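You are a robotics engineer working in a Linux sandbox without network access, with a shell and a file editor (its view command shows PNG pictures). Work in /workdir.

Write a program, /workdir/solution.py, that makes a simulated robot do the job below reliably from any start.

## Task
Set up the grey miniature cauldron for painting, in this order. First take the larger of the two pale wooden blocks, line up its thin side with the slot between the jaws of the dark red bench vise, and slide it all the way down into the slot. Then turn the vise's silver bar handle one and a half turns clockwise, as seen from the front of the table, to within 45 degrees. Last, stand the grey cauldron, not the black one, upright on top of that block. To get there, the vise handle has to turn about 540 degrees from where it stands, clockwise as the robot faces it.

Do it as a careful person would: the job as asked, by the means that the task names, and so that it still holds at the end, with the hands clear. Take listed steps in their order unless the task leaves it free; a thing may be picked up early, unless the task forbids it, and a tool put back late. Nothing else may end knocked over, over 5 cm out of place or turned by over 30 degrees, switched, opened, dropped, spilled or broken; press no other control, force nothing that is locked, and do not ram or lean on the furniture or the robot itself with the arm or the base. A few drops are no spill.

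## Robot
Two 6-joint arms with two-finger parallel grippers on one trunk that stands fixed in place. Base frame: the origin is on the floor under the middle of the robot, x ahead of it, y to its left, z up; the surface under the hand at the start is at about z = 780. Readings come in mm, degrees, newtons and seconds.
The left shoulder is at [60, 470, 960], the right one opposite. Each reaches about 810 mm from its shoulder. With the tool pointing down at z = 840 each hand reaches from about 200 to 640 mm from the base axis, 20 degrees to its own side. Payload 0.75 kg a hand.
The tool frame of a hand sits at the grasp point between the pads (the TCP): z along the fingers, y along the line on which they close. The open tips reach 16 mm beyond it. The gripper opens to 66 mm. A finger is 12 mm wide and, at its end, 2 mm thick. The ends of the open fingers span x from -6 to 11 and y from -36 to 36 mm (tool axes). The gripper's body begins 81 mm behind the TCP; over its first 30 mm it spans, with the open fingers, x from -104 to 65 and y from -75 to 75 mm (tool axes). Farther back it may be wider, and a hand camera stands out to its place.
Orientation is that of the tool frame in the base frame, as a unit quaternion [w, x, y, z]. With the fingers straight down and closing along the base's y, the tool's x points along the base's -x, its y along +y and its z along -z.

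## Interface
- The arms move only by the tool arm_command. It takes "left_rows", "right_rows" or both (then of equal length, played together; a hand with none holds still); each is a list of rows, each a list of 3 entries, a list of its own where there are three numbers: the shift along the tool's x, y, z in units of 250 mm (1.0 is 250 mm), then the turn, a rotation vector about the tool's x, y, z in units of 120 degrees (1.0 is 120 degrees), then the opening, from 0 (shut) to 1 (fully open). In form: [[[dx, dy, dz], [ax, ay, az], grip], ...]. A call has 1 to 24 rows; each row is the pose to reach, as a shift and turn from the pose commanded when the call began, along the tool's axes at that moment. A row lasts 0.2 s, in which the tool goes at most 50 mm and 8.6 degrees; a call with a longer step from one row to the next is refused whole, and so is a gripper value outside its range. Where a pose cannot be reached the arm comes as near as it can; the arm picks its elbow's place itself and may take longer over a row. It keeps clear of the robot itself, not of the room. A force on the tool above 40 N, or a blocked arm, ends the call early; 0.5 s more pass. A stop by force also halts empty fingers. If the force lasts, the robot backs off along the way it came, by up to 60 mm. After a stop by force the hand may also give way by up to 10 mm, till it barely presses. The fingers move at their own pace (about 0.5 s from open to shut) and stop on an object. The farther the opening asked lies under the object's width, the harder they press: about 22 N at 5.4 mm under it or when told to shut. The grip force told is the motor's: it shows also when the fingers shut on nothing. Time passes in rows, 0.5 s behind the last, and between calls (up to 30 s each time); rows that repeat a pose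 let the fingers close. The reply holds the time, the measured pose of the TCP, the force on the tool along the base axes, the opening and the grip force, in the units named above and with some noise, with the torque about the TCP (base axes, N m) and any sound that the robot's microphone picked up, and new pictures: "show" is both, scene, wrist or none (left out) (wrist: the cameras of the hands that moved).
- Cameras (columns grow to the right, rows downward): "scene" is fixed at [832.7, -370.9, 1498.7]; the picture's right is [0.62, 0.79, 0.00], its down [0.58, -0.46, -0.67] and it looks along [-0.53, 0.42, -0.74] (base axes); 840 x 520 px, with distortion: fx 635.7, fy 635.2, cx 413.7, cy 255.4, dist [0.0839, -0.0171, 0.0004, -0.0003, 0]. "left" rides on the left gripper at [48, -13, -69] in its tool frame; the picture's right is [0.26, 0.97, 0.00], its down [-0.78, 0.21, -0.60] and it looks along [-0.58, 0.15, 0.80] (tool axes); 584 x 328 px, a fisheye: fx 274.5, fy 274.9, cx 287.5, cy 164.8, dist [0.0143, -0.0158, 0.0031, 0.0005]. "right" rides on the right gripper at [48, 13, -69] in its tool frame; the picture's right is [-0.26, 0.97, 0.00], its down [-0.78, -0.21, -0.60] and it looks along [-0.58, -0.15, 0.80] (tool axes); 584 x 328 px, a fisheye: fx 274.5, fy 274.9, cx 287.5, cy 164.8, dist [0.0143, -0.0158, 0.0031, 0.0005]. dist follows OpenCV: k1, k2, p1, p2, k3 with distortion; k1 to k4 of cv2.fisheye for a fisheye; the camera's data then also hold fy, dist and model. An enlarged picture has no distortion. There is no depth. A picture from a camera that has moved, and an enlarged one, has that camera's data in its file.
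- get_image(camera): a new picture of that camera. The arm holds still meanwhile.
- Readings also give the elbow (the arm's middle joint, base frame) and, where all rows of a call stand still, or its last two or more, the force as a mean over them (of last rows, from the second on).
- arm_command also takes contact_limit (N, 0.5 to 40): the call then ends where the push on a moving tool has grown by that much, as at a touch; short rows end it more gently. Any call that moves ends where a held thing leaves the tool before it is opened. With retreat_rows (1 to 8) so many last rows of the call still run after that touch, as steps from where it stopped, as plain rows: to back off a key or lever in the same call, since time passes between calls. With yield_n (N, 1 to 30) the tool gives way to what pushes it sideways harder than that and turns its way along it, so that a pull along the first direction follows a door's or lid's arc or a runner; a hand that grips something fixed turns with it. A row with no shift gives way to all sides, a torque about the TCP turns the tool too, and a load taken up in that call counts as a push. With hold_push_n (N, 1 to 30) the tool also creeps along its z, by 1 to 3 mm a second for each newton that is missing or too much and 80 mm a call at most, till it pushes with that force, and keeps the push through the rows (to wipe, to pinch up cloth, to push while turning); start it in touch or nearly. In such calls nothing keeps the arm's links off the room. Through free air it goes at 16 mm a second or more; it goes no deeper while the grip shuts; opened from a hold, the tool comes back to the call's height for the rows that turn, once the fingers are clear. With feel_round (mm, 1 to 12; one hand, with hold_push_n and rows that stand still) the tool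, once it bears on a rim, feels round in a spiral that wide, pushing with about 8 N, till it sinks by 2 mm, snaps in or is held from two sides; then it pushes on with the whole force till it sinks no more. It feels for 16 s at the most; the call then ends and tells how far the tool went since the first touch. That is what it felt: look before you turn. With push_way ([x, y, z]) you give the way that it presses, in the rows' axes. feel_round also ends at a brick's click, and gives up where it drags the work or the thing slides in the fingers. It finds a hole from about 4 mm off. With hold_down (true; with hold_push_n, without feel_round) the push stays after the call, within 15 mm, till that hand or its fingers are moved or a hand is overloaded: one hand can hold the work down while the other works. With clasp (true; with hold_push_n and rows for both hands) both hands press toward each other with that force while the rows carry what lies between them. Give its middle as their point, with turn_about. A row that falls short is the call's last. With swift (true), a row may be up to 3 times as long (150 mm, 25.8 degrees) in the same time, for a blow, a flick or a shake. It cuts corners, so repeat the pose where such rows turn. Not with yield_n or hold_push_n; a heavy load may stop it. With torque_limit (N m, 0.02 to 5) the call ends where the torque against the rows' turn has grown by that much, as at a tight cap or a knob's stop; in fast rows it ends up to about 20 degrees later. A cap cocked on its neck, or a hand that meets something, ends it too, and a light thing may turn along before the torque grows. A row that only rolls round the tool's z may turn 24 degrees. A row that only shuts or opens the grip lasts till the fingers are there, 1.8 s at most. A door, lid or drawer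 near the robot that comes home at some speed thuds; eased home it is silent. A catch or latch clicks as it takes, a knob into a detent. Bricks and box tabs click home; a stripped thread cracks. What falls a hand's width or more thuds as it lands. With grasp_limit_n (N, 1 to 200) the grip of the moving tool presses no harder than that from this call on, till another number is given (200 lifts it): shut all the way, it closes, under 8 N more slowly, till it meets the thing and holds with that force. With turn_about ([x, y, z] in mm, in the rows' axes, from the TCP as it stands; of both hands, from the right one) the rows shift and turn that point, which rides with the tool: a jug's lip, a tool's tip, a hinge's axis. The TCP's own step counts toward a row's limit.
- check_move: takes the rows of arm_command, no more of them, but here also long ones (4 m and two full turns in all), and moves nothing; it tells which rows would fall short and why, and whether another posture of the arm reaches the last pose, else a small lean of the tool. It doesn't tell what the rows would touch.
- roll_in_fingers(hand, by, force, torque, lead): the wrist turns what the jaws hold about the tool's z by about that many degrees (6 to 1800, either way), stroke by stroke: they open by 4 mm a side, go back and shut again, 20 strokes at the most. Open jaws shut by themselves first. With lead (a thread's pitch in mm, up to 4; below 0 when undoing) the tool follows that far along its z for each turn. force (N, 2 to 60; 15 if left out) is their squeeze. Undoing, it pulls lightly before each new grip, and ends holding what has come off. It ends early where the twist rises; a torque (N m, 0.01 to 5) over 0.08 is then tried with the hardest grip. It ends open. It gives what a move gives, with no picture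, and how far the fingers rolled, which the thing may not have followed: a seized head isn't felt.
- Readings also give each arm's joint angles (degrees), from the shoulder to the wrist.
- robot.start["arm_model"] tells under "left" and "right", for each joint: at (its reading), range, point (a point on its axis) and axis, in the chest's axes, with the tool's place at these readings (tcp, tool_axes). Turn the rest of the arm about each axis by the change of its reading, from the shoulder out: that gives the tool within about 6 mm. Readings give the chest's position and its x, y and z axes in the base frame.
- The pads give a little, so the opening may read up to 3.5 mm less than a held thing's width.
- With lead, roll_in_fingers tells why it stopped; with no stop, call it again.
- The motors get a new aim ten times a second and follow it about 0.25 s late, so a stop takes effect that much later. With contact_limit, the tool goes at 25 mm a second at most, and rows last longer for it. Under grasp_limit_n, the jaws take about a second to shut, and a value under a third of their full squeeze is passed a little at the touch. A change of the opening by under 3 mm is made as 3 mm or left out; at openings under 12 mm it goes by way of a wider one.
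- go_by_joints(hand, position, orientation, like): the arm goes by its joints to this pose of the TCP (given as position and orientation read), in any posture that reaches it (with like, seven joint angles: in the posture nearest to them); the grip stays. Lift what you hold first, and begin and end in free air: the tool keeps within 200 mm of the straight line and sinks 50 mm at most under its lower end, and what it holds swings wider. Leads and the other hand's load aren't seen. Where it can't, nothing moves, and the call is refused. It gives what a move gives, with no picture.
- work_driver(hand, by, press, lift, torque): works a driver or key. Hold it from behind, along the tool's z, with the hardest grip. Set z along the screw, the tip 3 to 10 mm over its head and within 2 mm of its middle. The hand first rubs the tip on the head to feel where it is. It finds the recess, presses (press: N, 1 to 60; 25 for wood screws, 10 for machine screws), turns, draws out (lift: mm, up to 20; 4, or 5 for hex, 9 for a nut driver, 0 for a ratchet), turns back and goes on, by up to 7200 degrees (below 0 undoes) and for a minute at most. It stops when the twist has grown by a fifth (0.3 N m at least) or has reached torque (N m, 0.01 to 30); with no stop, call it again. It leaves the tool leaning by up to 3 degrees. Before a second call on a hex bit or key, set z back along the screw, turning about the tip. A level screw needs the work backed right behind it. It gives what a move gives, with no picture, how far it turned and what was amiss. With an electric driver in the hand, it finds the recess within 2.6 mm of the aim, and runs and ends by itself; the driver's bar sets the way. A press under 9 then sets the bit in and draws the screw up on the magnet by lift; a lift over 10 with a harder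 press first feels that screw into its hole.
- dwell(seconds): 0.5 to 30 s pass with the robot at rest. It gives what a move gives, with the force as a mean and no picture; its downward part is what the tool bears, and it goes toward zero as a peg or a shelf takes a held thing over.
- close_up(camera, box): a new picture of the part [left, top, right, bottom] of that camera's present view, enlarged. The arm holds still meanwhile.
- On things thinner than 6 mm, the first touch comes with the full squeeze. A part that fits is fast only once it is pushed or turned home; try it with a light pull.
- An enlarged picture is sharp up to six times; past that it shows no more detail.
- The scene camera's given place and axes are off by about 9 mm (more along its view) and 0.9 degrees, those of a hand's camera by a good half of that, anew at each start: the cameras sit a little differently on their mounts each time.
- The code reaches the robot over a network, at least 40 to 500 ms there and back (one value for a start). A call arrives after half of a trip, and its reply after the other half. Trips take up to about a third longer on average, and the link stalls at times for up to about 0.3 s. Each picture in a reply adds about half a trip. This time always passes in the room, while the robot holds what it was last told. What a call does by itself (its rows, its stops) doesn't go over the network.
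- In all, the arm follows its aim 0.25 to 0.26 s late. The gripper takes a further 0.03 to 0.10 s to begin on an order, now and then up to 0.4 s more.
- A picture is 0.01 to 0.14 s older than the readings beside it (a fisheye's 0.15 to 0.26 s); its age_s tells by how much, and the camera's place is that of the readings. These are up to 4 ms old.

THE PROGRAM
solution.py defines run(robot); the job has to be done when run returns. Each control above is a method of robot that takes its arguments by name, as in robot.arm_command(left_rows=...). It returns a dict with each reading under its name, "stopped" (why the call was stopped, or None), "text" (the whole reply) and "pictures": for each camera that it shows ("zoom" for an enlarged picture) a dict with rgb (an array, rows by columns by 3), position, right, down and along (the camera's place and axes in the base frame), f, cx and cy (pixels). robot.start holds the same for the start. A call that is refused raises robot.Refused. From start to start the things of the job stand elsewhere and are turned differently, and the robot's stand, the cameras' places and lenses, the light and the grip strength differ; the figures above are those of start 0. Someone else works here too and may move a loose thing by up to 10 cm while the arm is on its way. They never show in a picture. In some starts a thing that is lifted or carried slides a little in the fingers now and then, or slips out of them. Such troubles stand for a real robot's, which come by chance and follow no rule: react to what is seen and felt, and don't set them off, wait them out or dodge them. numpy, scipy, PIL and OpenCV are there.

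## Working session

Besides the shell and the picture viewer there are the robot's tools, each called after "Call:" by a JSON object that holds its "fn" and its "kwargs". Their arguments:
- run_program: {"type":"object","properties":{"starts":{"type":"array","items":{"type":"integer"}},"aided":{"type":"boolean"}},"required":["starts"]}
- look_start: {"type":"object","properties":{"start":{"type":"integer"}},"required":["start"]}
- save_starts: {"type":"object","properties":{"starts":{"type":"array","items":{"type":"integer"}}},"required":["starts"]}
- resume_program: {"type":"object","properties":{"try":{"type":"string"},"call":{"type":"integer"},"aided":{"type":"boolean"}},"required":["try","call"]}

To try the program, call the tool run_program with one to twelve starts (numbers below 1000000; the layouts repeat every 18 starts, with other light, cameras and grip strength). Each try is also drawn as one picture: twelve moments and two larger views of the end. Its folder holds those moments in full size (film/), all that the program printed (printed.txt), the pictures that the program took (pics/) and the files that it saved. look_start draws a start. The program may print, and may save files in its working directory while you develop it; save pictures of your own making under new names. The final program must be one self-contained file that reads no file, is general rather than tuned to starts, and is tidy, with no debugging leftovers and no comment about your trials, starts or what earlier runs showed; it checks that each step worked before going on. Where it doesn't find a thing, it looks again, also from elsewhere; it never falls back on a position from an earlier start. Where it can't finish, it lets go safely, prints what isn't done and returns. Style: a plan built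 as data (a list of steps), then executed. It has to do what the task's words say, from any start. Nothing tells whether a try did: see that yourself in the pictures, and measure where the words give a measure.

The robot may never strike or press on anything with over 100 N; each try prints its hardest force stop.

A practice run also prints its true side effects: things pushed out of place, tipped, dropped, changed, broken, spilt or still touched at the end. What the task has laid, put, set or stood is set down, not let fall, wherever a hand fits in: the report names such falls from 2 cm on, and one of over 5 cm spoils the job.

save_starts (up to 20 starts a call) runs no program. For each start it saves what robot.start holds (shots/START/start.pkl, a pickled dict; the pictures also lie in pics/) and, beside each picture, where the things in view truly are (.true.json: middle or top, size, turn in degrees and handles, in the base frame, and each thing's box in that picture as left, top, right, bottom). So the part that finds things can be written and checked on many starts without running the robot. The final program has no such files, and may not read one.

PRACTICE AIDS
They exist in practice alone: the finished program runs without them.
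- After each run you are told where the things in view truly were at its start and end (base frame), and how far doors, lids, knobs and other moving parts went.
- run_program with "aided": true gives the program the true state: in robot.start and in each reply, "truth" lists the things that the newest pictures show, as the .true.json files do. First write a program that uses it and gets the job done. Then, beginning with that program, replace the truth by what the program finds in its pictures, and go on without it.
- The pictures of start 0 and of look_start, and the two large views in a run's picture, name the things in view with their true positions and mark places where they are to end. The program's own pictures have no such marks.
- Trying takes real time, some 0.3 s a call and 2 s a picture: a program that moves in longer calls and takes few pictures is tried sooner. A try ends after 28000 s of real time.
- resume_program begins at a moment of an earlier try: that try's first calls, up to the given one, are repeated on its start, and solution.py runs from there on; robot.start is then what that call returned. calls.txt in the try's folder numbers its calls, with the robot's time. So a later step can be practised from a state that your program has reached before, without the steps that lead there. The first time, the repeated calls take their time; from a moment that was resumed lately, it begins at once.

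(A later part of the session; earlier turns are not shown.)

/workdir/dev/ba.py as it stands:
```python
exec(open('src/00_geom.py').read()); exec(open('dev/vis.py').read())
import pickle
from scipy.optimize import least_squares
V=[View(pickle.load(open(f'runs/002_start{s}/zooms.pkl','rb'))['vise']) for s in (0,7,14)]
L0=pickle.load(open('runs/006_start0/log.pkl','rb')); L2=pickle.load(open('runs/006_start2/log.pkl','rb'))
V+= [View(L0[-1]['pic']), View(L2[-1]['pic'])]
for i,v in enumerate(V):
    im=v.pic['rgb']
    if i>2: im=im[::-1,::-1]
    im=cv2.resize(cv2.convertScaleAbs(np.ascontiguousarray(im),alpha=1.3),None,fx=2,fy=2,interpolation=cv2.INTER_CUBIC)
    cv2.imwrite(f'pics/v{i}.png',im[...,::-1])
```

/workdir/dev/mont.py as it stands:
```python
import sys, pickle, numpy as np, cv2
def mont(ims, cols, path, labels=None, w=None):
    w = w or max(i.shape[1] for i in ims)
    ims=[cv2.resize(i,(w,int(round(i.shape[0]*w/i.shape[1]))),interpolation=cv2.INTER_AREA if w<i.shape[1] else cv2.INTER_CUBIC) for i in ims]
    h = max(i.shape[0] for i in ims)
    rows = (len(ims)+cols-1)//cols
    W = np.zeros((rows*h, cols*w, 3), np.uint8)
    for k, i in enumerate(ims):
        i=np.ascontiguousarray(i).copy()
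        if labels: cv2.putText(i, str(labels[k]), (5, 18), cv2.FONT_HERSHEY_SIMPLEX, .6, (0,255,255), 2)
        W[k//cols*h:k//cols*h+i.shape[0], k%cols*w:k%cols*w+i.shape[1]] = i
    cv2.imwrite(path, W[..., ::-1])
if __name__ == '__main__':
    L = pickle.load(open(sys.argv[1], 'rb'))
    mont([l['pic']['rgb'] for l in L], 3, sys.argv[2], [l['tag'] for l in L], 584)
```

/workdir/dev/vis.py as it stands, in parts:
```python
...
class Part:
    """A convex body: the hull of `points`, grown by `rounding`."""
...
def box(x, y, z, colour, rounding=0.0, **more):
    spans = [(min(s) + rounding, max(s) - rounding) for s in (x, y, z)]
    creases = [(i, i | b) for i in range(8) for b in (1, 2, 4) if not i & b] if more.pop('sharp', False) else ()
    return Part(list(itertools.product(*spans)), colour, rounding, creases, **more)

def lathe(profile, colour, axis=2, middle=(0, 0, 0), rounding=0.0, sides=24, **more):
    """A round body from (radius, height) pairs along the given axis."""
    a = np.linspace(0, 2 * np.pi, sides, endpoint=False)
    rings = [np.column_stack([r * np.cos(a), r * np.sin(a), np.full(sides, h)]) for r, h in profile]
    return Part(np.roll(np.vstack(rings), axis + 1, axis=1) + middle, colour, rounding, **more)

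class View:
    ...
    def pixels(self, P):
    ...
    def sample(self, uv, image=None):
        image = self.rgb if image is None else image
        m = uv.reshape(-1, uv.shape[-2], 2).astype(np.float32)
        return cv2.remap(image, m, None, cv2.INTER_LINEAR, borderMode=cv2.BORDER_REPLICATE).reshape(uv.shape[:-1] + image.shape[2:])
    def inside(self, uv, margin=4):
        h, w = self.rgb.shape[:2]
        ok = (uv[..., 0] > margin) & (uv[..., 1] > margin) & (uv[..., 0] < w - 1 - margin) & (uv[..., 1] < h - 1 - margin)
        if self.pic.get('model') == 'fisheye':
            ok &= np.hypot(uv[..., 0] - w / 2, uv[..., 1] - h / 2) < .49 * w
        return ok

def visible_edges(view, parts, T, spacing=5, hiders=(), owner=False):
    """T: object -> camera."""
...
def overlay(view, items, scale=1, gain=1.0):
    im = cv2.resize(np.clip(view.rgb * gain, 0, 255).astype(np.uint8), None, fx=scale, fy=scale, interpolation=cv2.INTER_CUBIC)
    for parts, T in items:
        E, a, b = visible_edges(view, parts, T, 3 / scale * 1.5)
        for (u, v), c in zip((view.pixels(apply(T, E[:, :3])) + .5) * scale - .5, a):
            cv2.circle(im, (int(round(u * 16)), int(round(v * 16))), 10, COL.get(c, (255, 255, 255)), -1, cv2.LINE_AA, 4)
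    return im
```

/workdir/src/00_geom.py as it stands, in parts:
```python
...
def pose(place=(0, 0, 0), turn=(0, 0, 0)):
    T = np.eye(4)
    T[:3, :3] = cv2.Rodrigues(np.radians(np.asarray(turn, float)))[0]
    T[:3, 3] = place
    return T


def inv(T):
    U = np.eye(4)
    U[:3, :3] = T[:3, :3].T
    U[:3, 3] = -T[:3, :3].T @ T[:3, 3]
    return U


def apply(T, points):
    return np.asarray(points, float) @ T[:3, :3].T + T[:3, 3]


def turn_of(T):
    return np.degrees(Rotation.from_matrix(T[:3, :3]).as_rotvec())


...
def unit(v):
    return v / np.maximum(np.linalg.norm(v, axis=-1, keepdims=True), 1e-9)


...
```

View /workdir/pics/v1.png

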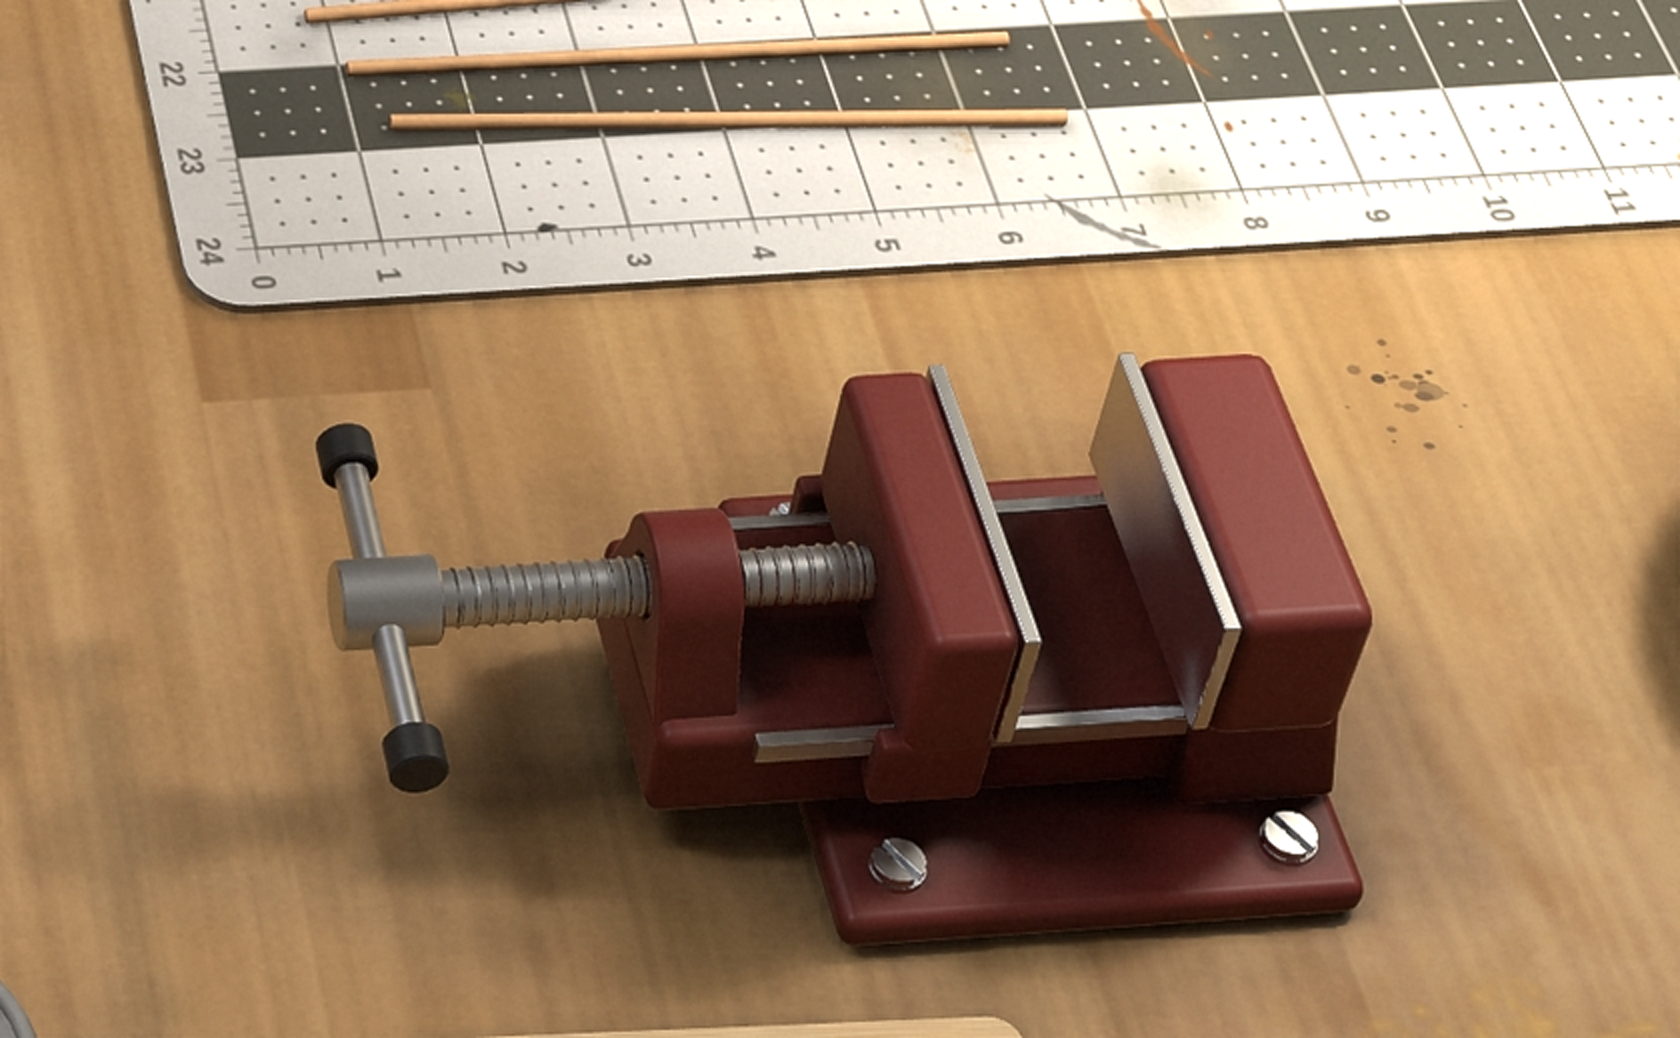

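View /workdir/pics/v0.png

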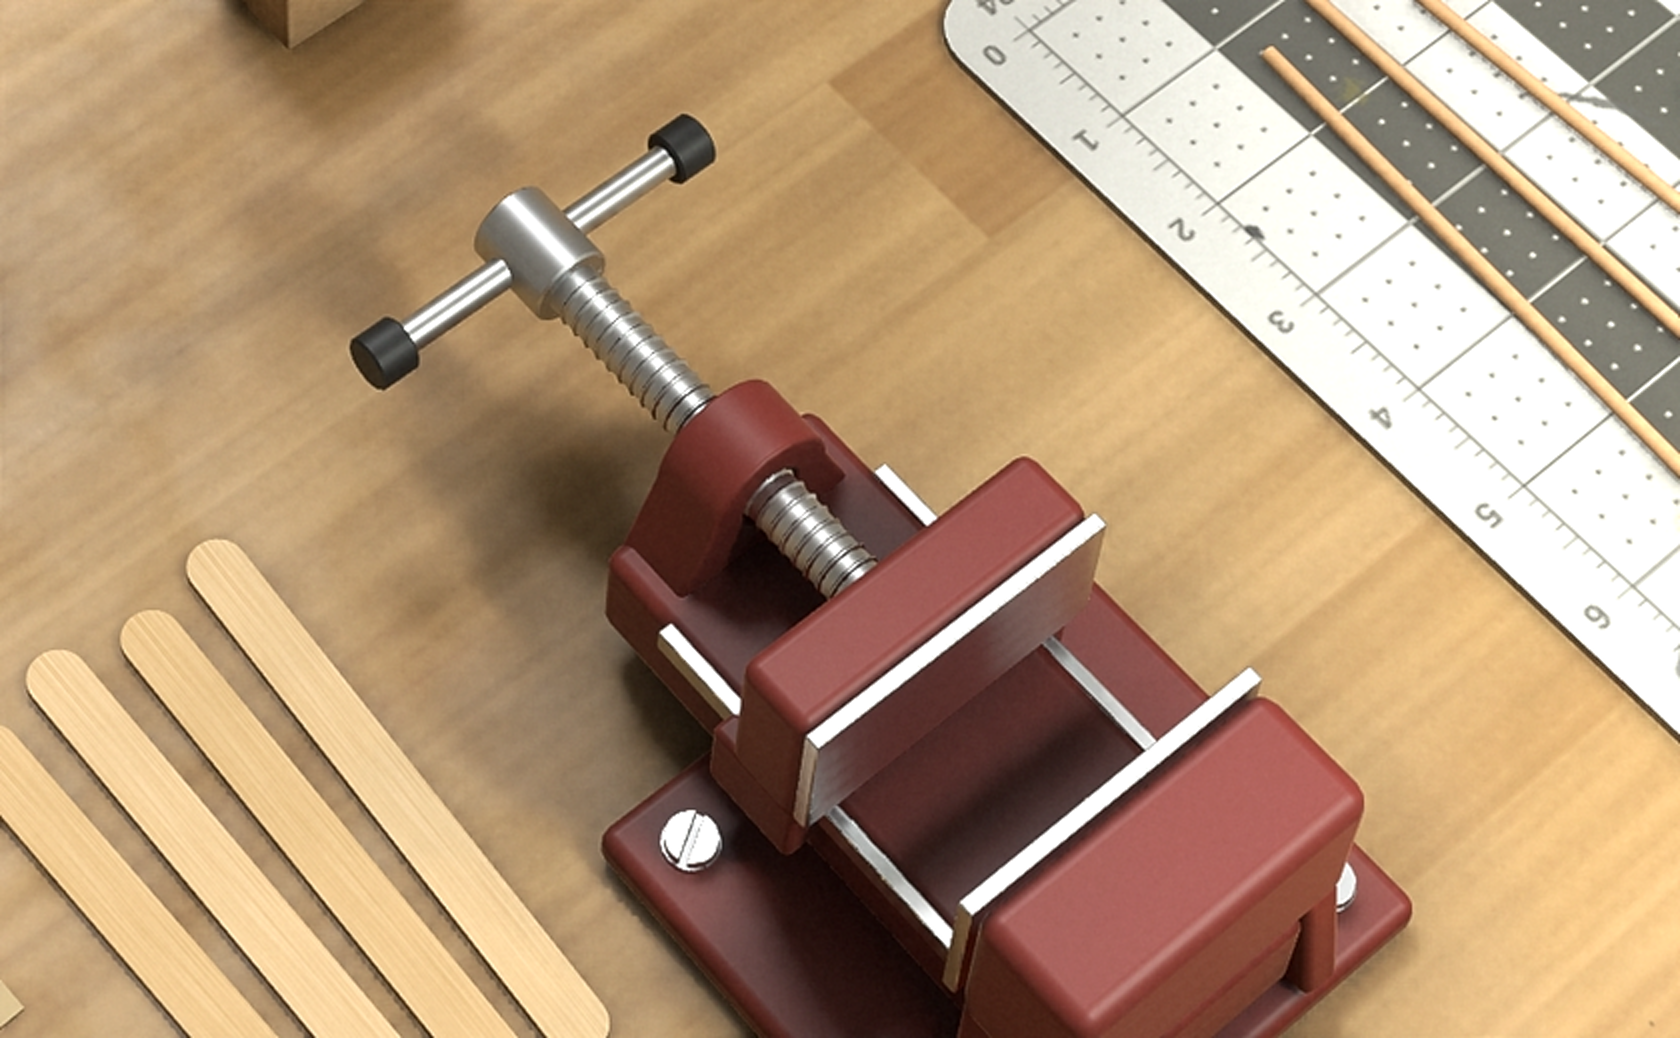

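```bash
cd /workdir && cat >> dev/ba.py <<'EOF'
names='W zt zb th g sx1 sx2 sy sz rx ry rz rzb cap hubx'.split()
x0=np.array([32,56,31,3,15,-38,36,35,10,-62,25,30,25,36,-131.])
def obs(p):
    W,zt,zb,th,g,sx1,sx2,sy,sz,rx,ry,rz,rzb,cap,hubx=p
    a,b=15-2*g,15
    return [(1,(a,-W,zt),(1041,641)),(1,(a-th,-W,zt),(1025,642)),(1,(a,-W,zb),(1014,741)),(1,(a,W,zt),(943,366)),(1,(a-th,W,zt),(928,367)),
    (1,(b,-W,zt),(1225,630)),(1,(b+th,-W,zt),(1241,629)),(1,(b,-W,zb),(1193,728)),(1,(b,W,zt),(1119,353)),(1,(b,W,zb),(1089,455)),
    (1,(rx,-ry,rz),(757,745)),(1,(rx,-ry,rzb),(755,762)),(1,(sx1,-sy,sz),(898,861)),(1,(sx2,-sy,sz),(1290,833)),(1,(-123,-cap,44),(418,769)),(1,(hubx,0,44),(336,604)),
    (0,(a,-W,zt),(817,747)),(0,(a-th,-W,zt),(806,737)),(0,(a,W,zt),(1105,525)),(0,(a-th,W,zt),(1094,514)),(0,(a,-W,zb),(805,826)),(0,(a,W,zb),(1089,605)),
    (0,(b,-W,zt),(958,904)),(0,(b+th,-W,zt),(970,916)),(0,(b,W,zt),(1251,668)),(0,(b+th,W,zt),(1262,679)),(0,(b,-W,zb),(943,979)),(0,(sx1,-sy,sz),(691,837)),
    (0,(rx,-ry,rz),(661,631)),(0,(rx,ry,rz),(885,464)),(0,(-123,-cap,44),(368,364))]
O=pose([631,-80,780])
def res(x):
    r=[]
    for i,X,uv in obs(x[:15]):
        d=x[15+6*i:21+6*i]
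        T=inv(V[i].pose@pose(d[:3],d[3:]))@O
        r+=list(V[i].pixels(apply(T,X))*2+.5-uv)
    return np.r_[r,(x[15:].reshape(2,6)/[6,6,6,.6,.6,.6]).ravel()]
s=least_squares(res,np.r_[x0,np.zeros(12)])
print(dict(zip(names,s.x.round(1).tolist())),s.x[15:].round(1),np.abs(s.fun).max())
Ts=[inv(V[i].pose@pose(s.x[15+6*i:18+6*i],s.x[18+6*i:21+6*i]))@O for i in range(2)]
pickle.dump(Ts,open('dev/Ts.pkl','wb'))
EOF
python3 dev/ba.py
```

```text
{'W': 31.6, 'zt': 60.8, 'zb': 34.1, 'th': 2.6, 'g': 16.1, 'sx1': -35.0, 'sx2': 35.2, 'sy': 38.7, 'sz': 11.1, 'rx': -59.5, 'ry': 25.4, 'rz': 29.3, 'rzb': 24.5, 'cap': 37.3, 'hubx': -130.7} [ 1.7  3.3 11.1  1.  -0.1  0.2  0.2 -0.7  3.   0.9  0.3 -0.2] 2.3746936578442046
```

```bash
cd /workdir && cat > dev/fit.py <<'EOF'
def sigmoid(x):
    return 1 / (1 + np.exp(-np.clip(x, -30, 30)))

def looks_like(colour, c):
    """How well pixel colours c fit a material, from 0 to 1."""
    r, g, b = np.moveaxis(c, -1, 0)
    red = sigmoid(((r - g) / (r + g + 12) - .22) / .035)
    if colour == 'red':
        return red
    if colour == 'black':
        return sigmoid((75 - c.max(-1)) / 10) * (1 - .7 * red)
    if colour == 'grey':
        return .3 + .7 * sigmoid((.2 - (r - b) / (r + b + 12)) / .03)
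    if colour == 'wood':
        return sigmoid(((r - b) / (r + b + 12) - .08) / .03) * (1 - .7 * red)
    return 1 - .7 * red

def side_fit(inner, outer, ci, co):
    w = np.ones(ci.shape[:-1], np.float32)
    for a, b in set(zip(inner, outer)):
        k = (inner == a) & (outer == b)
        w[k] = looks_like(a, ci[k]) * (looks_like(b, co[k]) if b else 1 - .85 * looks_like(a, co[k]) if a in ('red', 'black') else 1)
    return w

def contrast(a, b):
    return np.linalg.norm(a - b, axis=-1) / np.sqrt(np.linalg.norm(a + b, axis=-1) / 440 + .05)

def image_frame(view, E, T):
    P = apply(T, E[:, :3])
    uv = view.pixels(P)
    t = unit(view.pixels(P + .05 * E[:, 3:6] @ T[:3, :3].T) - uv)
    n = np.column_stack([t[:, 1], -t[:, 0]])
    n *= np.sign(((view.pixels(P + .05 * E[:, 6:9] @ T[:3, :3].T) - uv) * n).sum(1))[:, None]
    return uv, t, n

def profiles(view, E, inner, outer, T, reach):
    uv, t, n = image_frame(view, E, T)
    s = np.arange(-reach - 3, reach + 3.01, .5)
    at = uv[:, None] + s[:, None] * n[:, None]
    c = sum(view.sample(at + k * t[:, None]) for k in (-1.5, 0, 1.5)) / 3
    g = contrast(c[:, 4:-8], c[:, 8:-4])
    raw = np.linalg.norm(c[:, 4:-8] - c[:, 8:-4], axis=-1)
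    w = side_fit(inner, outer, c[:, 1:-11], c[:, 11:-1]) * view.inside(at[:, 6:-6], 2)
    peak = (raw[:, 1:-1] >= raw[:, :-2]) & (raw[:, 1:-1] > raw[:, 2:])
    bend = np.minimum(raw[:, :-2] - 2 * raw[:, 1:-1] + raw[:, 2:], -1e-6)
    where = s[7:-7] + np.clip(.25 * (raw[:, :-2] - raw[:, 2:]) / bend, -.25, .25)
    score = (g * g / (g * g + 20 ** 2) * w)[:, 1:-1] * peak
    return uv, n, where, score

def refine(view, parts, T, sigma=(10, 10, 10, 5, 5, 5), reaches=(10, 6, 3, 3), spacing=4, prior=None):
    prior = T if prior is None else prior
    sigma = np.array(sigma, float)
    for reach in reaches:
        E, inner, outer = visible_edges(view, parts, T, spacing)
        if len(E) < 12:
            return T, 0.0, None
        uv, n, where, score = profiles(view, E, inner, outer, T, reach)
        J = np.column_stack([((view.pixels(apply(T @ pose(d[:3], d[3:]), E[:, :3])) - uv) * n).sum(1) / .01 for d in np.eye(6) * .01])
        D = inv(prior) @ T
        off = np.r_[D[:3, 3], turn_of(D)]
        x = np.zeros(6)
        rows = np.arange(len(E))
        for width in np.geomspace(reach / 2, max(.8, reach / 5), 8):
            gain = score / (1 + ((where - (J @ x)[:, None]) / width) ** 2) ** 2
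            k = gain.argmax(1)
            w = gain[rows, k] / (4 * width ** 2)
            H = J.T @ (J * w[:, None]) + np.diag(sigma ** -2)
            x = np.linalg.solve(H, J.T @ (w * where[rows, k]) - off / sigma ** 2)
        T = T @ pose(x[:3], x[3:])
    return T, float(gain.max(1).mean()), np.sqrt(np.diag(np.linalg.inv(H)))

def coarse(view, parts, T, reach=9., depths=(0,), rolls=(0,), keep=3):
    """Search the turns of the camera (up to `reach` degrees) that bring the model onto the picture."""
    step = max(2, int(round(view.f / 140)))
    soft = cv2.GaussianBlur(view.rgb, (0, 0), step * .5)
    span = np.arange(-int(np.radians(reach) * view.f / step), int(np.radians(reach) * view.f / step) + 1) * step
    grid = np.stack(np.meshgrid(span, span), -1).reshape(-1, 2)
    found = []
    for depth, roll in itertools.product(depths, rolls):
        way = unit(apply(T, np.mean([p.points.mean(0) for p in parts], 0)))
        U = pose(way * depth, way * roll) @ T
        E, inner, outer = visible_edges(view, parts, U, step * 3)
        if len(E) < 12:
            continue
        pick = np.linspace(0, len(E) - 1, min(len(E), 140)).astype(int)
        E, inner, outer = E[pick], inner[pick], outer[pick]
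        uv, t, n = image_frame(view, E, U)
        at = uv[:, None] + grid
        ci, co = view.sample(at - step * 1.2 * n[:, None], soft), view.sample(at + step * 1.2 * n[:, None], soft)
        g = contrast(ci, co)
        score = (g * g / (g * g + 25 ** 2) * side_fit(inner, outer, ci, co) * view.inside(at)).mean(0)
        score = score * (1 - .15 * (grid ** 2).sum(1) / max(span[-1], 1) ** 2)
        best = grid[score.argmax()]
        J = np.column_stack([(view.pixels(apply(pose(turn=d) @ U, E[:, :3])) - uv).ravel() for d in np.eye(3)])
        found.append((score.max(), pose(turn=np.linalg.lstsq(J, np.tile(best, len(E)), rcond=None)[0]) @ U))
    return [U for _, U in sorted(found, key=lambda f: -f[0])[:keep]]

def locate(view, parts, T, sigma=(10, 10, 10, 5, 5, 5), **search):
    starts = coarse(view, parts, T, **search) or [T]
    return max((refine(view, parts, U, sigma, [max(3, r * view.f / 300) for r in (8, 5, 3, 2)]) for U in starts), key=lambda f: f[1])
EOF
cat > dev/models.py <<'EOF'
VP = dict(bx0=-45, bx1=45, by=48, bz=8, br=3, gap=32, W=31.5, zt=60.5, zb=34, th=2.6, fx1=42, fy=31.5, fz=60.5, fr=3, mx=19., my=31.5, mz=60.5, mr=3,
          beamx=-79, beamy=24, beamz0=8, rx=-59.5, ry=25.4, rz=30, rzb=24.5, nx0=-78.5, nx1=-63.5, nr=12, ny=21, sx=35, sy=38.5, sz=11, sr=5,
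          skx0=-39, skx1=-21, sky=32, skz=20, px0=13, px1=42, py=32, cap=37.3, cap0=29.5, capr=5.2, barr=2.8, hub0=-131, hub1=-114, hubr=7.5, scr=4.7)
def vise(P=VP, shut=0., angle=0.):
    g = type('P', (), P)
    near = 15 - g.gap + shut
    a = np.radians(np.linspace(20, 160, 9))
    nut = [(x, y, z) for x in (g.nx0 + 1, g.nx1 - 1) for y, z in [(-g.ny, 29), (g.ny, 29)] + list(zip((g.nr - 1) * np.cos(a), 44 + (g.nr - 1) * np.sin(a)))]
    parts = [box((g.bx0, g.bx1), (-g.by, g.by), (0, g.bz), 'red', g.br),
             box((g.px0, g.px1), (-g.py, g.py), (4, 33), 'red', 2),
             box((15 + g.th, g.fx1), (-g.fy, g.fy), (28, g.fz), 'red', g.fr),
             box((g.beamx, 20), (-g.beamy, g.beamy), (g.beamz0, 30), 'red', 2),
             Part(nut, 'red', 1),
             box((near - g.mx, near - g.th), (-g.my, g.my), (30, g.mz), 'red', g.mr),
             box((g.skx0 + shut, g.skx1 + shut), (-g.sky, g.sky), (g.skz, 34), 'red', 2),
             box((15, 15 + g.th), (-g.W, g.W), (g.zb, g.zt), 'steel'),
             box((near - g.th, near), (-g.W, g.W), (g.zb, g.zt), 'steel'),
             lathe([(g.scr, g.hub1), (g.scr, near - g.mx + 1)], 'steel', 0, (0, 0, 44), sides=12),
             lathe([(g.hubr, g.hub0), (g.hubr, g.hub1)], 'steel', 0, (0, 0, 44), sides=16)]
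    for s in (-1, 1):
        parts.append(box((g.rx, 15), (s * 22, s * g.ry), (g.rzb, g.rz + .3), 'steel'))
        for x in (-g.sx, g.sx):
            parts.append(lathe([(g.sr, 7), (g.sr, g.sz)], 'steel', 2, (x, s * g.sy, 0), sides=12))
    if angle is not None:
        H = pose((-123, 0, 44), (angle, 0, 0))
        for prof, col in [([(g.barr, -30), (g.barr, 30)], 'steel'), ([(g.capr, g.cap0), (g.capr, g.cap)], 'black'), ([(g.capr, -g.cap0), (g.capr, -g.cap)], 'black')]:
            parts.append(Part(apply(H, lathe(prof, col, 1, sides=12).points), col))
    return parts
EOF
cat > dev/lib.py <<'EOF'
import sys, pickle, time
sys.path.insert(0,'dev')
for f in ['src/00_geom.py','dev/vis.py','dev/fit.py','dev/models.py']: exec(open(f).read())
from mont import mont
np.set_printoptions(linewidth=200, suppress=True, precision=2)
def qpose(p,R):
    T=np.eye(4); T[:3,:3]=R; T[:3,3]=p; return T
EOF
cat > dev/t3.py <<'EOF'
exec(open('dev/lib.py').read())
parts=vise()
ims=[]
for s in (0,7,14):
    v=View(pickle.load(open(f'runs/002_start{s}/zooms.pkl','rb'))['vise'])
    t=time.time()
    T,q,sd=locate(v,parts,inv(v.pose)@pose([631,-80,780]),reach=2.5)
    print(q,sd,time.time()-t)
    ims.append(overlay(v,[(parts,T)],1,1.4))
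v=View(pickle.load(open(f'runs/006_start0/log.pkl','rb'))[-1]['pic'])
T,q,sd=locate(v,parts,inv(v.pose)@pose([631,-80,780]),reach=8,rolls=(-4,0,4)); print(q,sd)
ims.append(overlay(v,[(parts,T)],1,1.4)[::-1,::-1][:400])
mont(ims,2,'pics/a.png')
EOF
python3 dev/t3.py
```

```text
0.4705874222791486 [1.06 1.05 2.41 0.53 0.41 0.24] 0.41013383865356445
0.5379718526523557 [0.91 1.28 1.58 0.59 0.47 0.34] 0.41393399238586426
0.5567835348037732 [0.35 1.23 1.21 0.69 0.39 0.31] 0.41336631774902344
0.35184347394067295 [0.33 0.48 0.2  0.27 0.14 0.19]
```

View /workdir/pics/a.png

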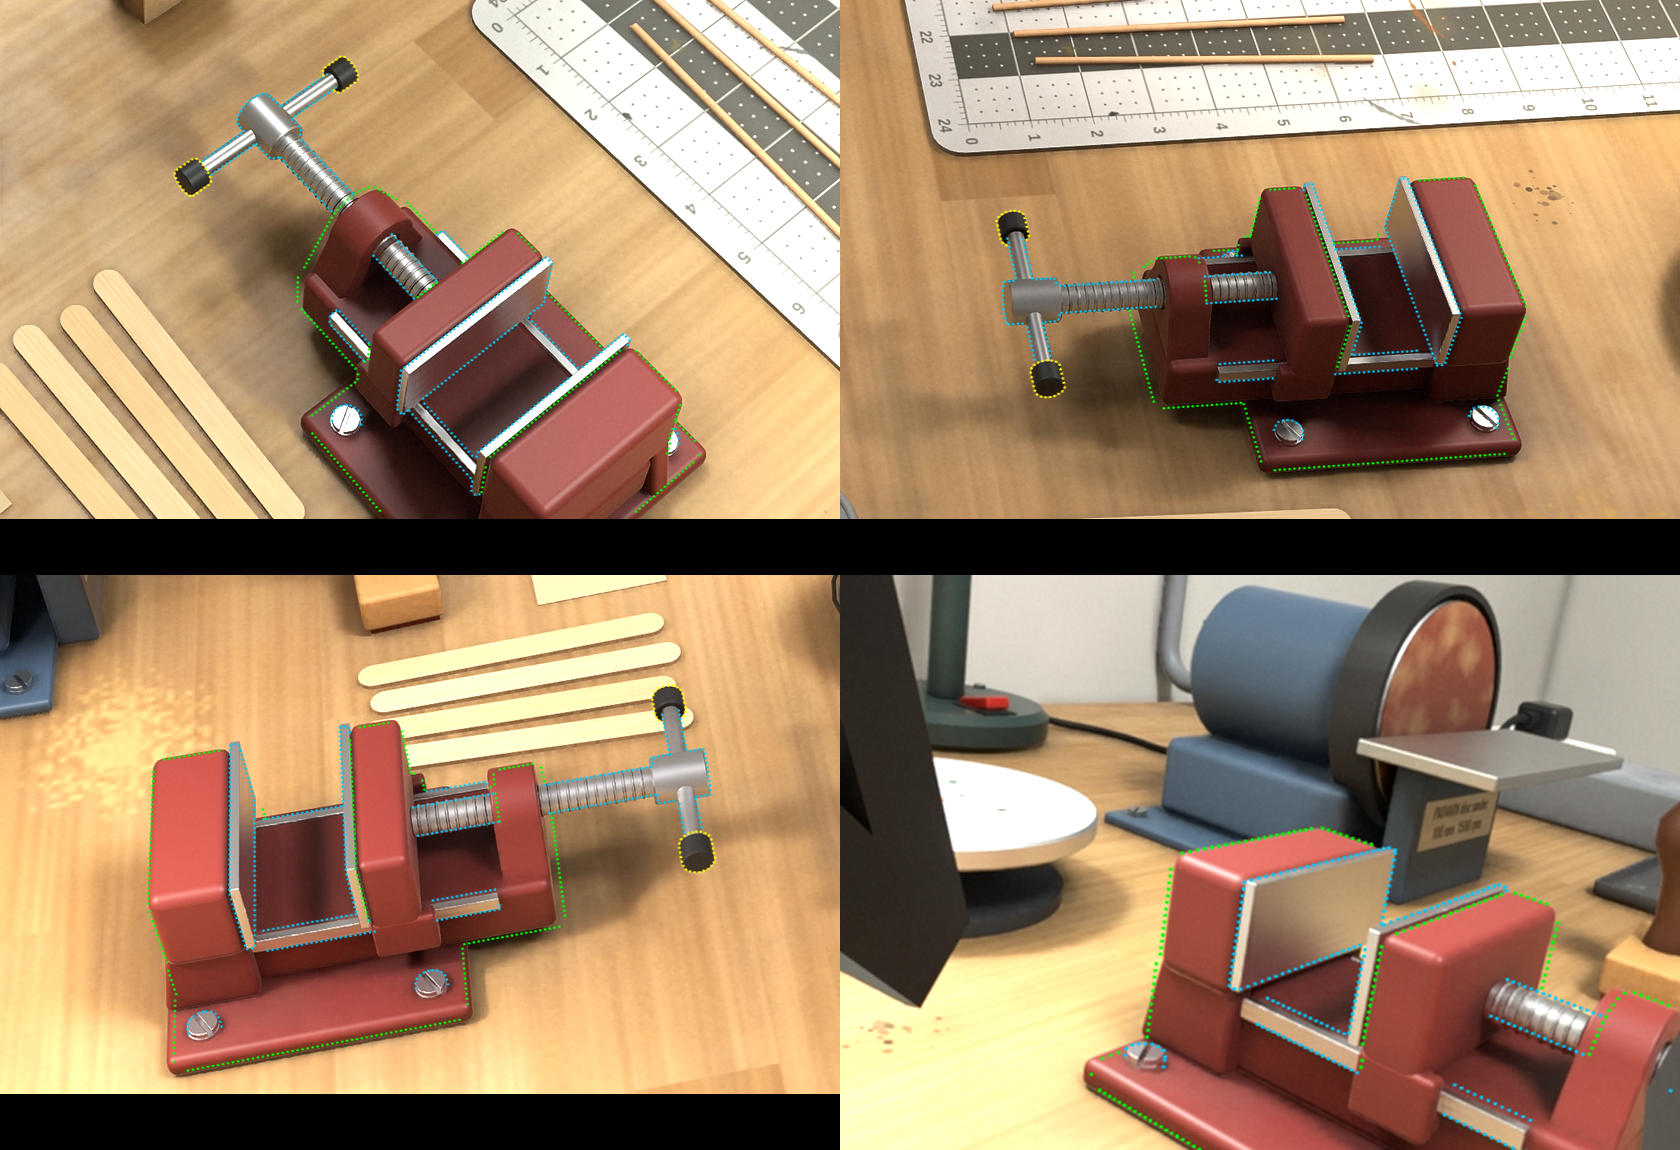

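```bash
cd /workdir && python3 - <<'EOF'
s=open('dev/models.py').read()
s=s.replace("near = 15 - g.gap + shut","far = g.gap / 2\n    near = -far + shut").replace("box((15 + g.th, g.fx1)","box((far + g.th, g.fx1)").replace("box((15, 15 + g.th)","box((far, far + g.th)")
s=s.replace("(s * 22, s * g.ry)","(s * g.ry0, s * g.ry)").replace("ry=25.4","ry=25.4, ry0=22.5").replace("beamx=-79","beamx=-76").replace("nx0=-78.5, nx1=-63.5","nx0=-75.5, nx1=-61.5").replace("by=48","by=49").replace("bx0=-45, bx1=45","bx0=-45, bx1=46").replace("fx1=42","fx1=42, pxb=40").replace("box((g.px0, g.px1)","box((g.px0, g.pxb)").replace("sx=35,","sx=35, sx2=36,").replace("(-g.sx, g.sx)","(-g.sx, g.sx2)").replace("px1=42, ","")
s+='''
ZS=[7,9,12,16,20,24,28,32,36,40]
CP=dict(zip(['r%d'%z for z in ZS],[14,18.5,23,26.5,28.3,29,28.6,27.3,25.3,23]),z0=7,neck=22,rim=24,rimz=46.3,rimr=1.7,mouth=19.5,mouthz=47,lug=30,lugx=2.7,lugz0=38,lugz1=45,foot=17,f0=2,f1=3.7)
def pot(P=CP):
    g=type('P',(),P)
    parts=[lathe([(P['r%d'%z],z if z>7 else g.z0) for z in ZS],'grey',sides=32), lathe([(g.neck,38),(g.neck,45)],'grey'), lathe([(g.rim,g.rimz)],'grey',rounding=g.rimr,sides=32),
           lathe([(g.mouth,48),(g.mouth,48.2)],'hole',sides=32)]
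    for s in (-1,1): parts.append(box((-g.lugx,g.lugx),(s*21,s*g.lug),(g.lugz0,g.lugz1),'grey',1.2))
    for a in np.radians([0,120,240]): parts.append(lathe([(g.f0,0),(g.f1,9)],'grey',2,(g.foot*np.cos(a),g.foot*np.sin(a),0),sides=12))
    return parts
def block(): return [box((-12.5,12.5),(-20,20),(0,40),'wood',sharp=True)]
def moved(parts,T): return [Part(apply(T,p.points),p.colour,p.rounding,p.creases) for p in parts]
'''
open('dev/models.py','w').write(s)
s=open('dev/fit.py').read()
s=s.replace("    if colour == 'grey':","    if colour == 'hole':\n        return np.ones_like(r)\n    if colour == 'grey':")
open('dev/fit.py','w').write(s)
EOF
cat > dev/t4.py <<'EOF'
exec(open('dev/lib.py').read())
def scene(P,Q,which):
    out=[]
    if 'v' in which: out+=vise(P)
    if 'p' in which: out+=moved(pot(Q),pose([-221,-90,0]))
    if 'b' in which: out+=moved(block(),pose([-221,30,0]))
    return out
items=[]
for s in (0,7,14):
    Z=pickle.load(open(f'runs/002_start{s}/zooms.pkl','rb'))
    for k,w in [('vise','v'),('jaws','v'),('handle','v'),('pot','p')]: items.append((View(Z[k]),w,-80,2.))
for s,y in ((0,-80),(2,120),(12,-80)):
    for l in pickle.load(open(f'runs/006_start{s}/log.pkl','rb')):
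        if l['tag']=='obsz': items.append((View(l['pic']),'v',y,8))
        if l['tag'] in('gripz1','1_1','0_1'): items.append((View(l['pic']),'vpb',y,8))
        if l['tag'] in('5_1','9_1','6_1','4_1'): items.append((View(l['pic']),'v',y,8))
for l in pickle.load(open(f'runs/004_start0/log.pkl','rb')):
    if l['tag'] in('az','bz','cz'): items.append((View(l['pic']),'p',-80,7))
Ts=[];ims=[]
for v,w,y,reach in items:
    parts=scene(VP,CP,w)
    T0=inv(v.pose)@pose([631,y,780])
    if w=='p':
        T,q,sd=locate(v,pot(),T0@pose([-221,-90,0]),reach=reach,rolls=(0,) if reach<3 else (-4,0,4),depths=(0,) if reach<3 else (-8,0,8)); T=T@pose([221,90,0])
    else: T,q,sd=locate(v,parts,T0,reach=reach,rolls=(0,) if reach<3 else (-4,0,4),depths=(0,) if reach<3 else (-8,0,8))
    Ts.append(T); print(w,round(q,2),sd)
    ims.append(overlay(v,[(parts,T)],1,1.2))
pickle.dump([(i[0].pic,i[1],i[2],T) for i,T in zip(items,Ts)],open('dev/views.pkl','wb'))
mont(ims[12:],6,'pics/a.png',list(range(12,99)),w=330)
EOF
python3 dev/t4.py
```

```text
v 0.53 [1.07 1.01 2.3  0.45 0.38 0.23]
v 0.46 [0.79 0.85 1.9  0.38 0.4  0.23]
v 0.69 [2.17 2.02 4.68 1.05 0.67 0.51]
p 0.67 [1.8  1.07 3.34 0.92 0.96 1.9 ]
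v 0.55 [0.87 1.27 1.58 0.53 0.47 0.36]
v 0.53 [1.21 2.   2.42 0.46 0.51 0.36]
v 0.58 [1.16 2.71 3.34 0.56 0.56 0.38]
p 0.64 [0.69 2.91 3.92 1.13 0.84 2.91]
v 0.54 [0.31 1.35 1.36 0.7  0.38 0.32]
v 0.52 [0.48 2.11 2.03 0.68 0.41 0.34]
v 0.6 [0.32 2.61 2.7  0.62 0.45 0.36]
p 0.51 [1.28 4.94 4.44 0.99 1.06 4.09]
vpb 0.44 [0.45 0.59 0.67 0.56 0.28 0.14]
vpb 0.4 [0.32 0.49 0.51 0.45 0.2  0.14]
v 0.38 [0.9  0.42 0.46 0.34 0.24 0.19]
v 0.35 [1.11 0.37 0.69 0.45 0.59 0.35]
v 0.44 [0.75 0.3  0.35 0.31 0.39 0.36]
v 0.37 [0.64 0.55 0.62 0.79 0.46 0.44]
vpb 0.38 [0.23 0.36 0.3  0.26 0.12 0.08]
v 0.33 [0.3  0.52 0.21 0.32 0.15 0.21]
vpb 0.44 [0.39 0.6  0.77 0.58 0.28 0.14]
vpb 0.39 [1.23 0.46 0.85 0.53 0.46 0.21]
v 0.39 [0.91 0.37 0.54 0.33 0.28 0.18]
v 0.3 [1.17 0.31 0.75 0.46 0.72 0.35]
v 0.31 [0.94 0.5  0.44 0.58 0.72 0.44]
v 0.42 [0.56 0.51 0.4  0.69 0.38 0.41]
vpb 0.41 [0.17 0.31 0.34 0.23 0.12 0.08]
v 0.31 [0.35 0.54 0.22 0.28 0.16 0.23]
vpb 0.44 [0.41 0.55 0.6  0.58 0.27 0.13]
vpb 0.42 [0.47 0.37 0.47 0.43 0.24 0.15]
v 0.42 [0.81 0.34 0.35 0.3  0.22 0.18]
v 0.42 [0.96 0.23 0.58 0.36 0.52 0.31]
v 0.41 [0.79 0.3  0.36 0.34 0.4  0.39]
v 0.4 [0.51 0.56 0.46 0.77 0.4  0.41]
vpb 0.4 [0.2  0.3  0.31 0.24 0.12 0.07]
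v 0.34 [0.23 0.41 0.16 0.26 0.13 0.22]
p 0.29 [0.41 0.12 0.11 0.19 0.38 1.33]
p 0.23 [0.4  0.31 0.09 0.27 0.33 0.61]
p 0.23 [0.16 0.36 0.07 0.24 0.27 1.13]
```

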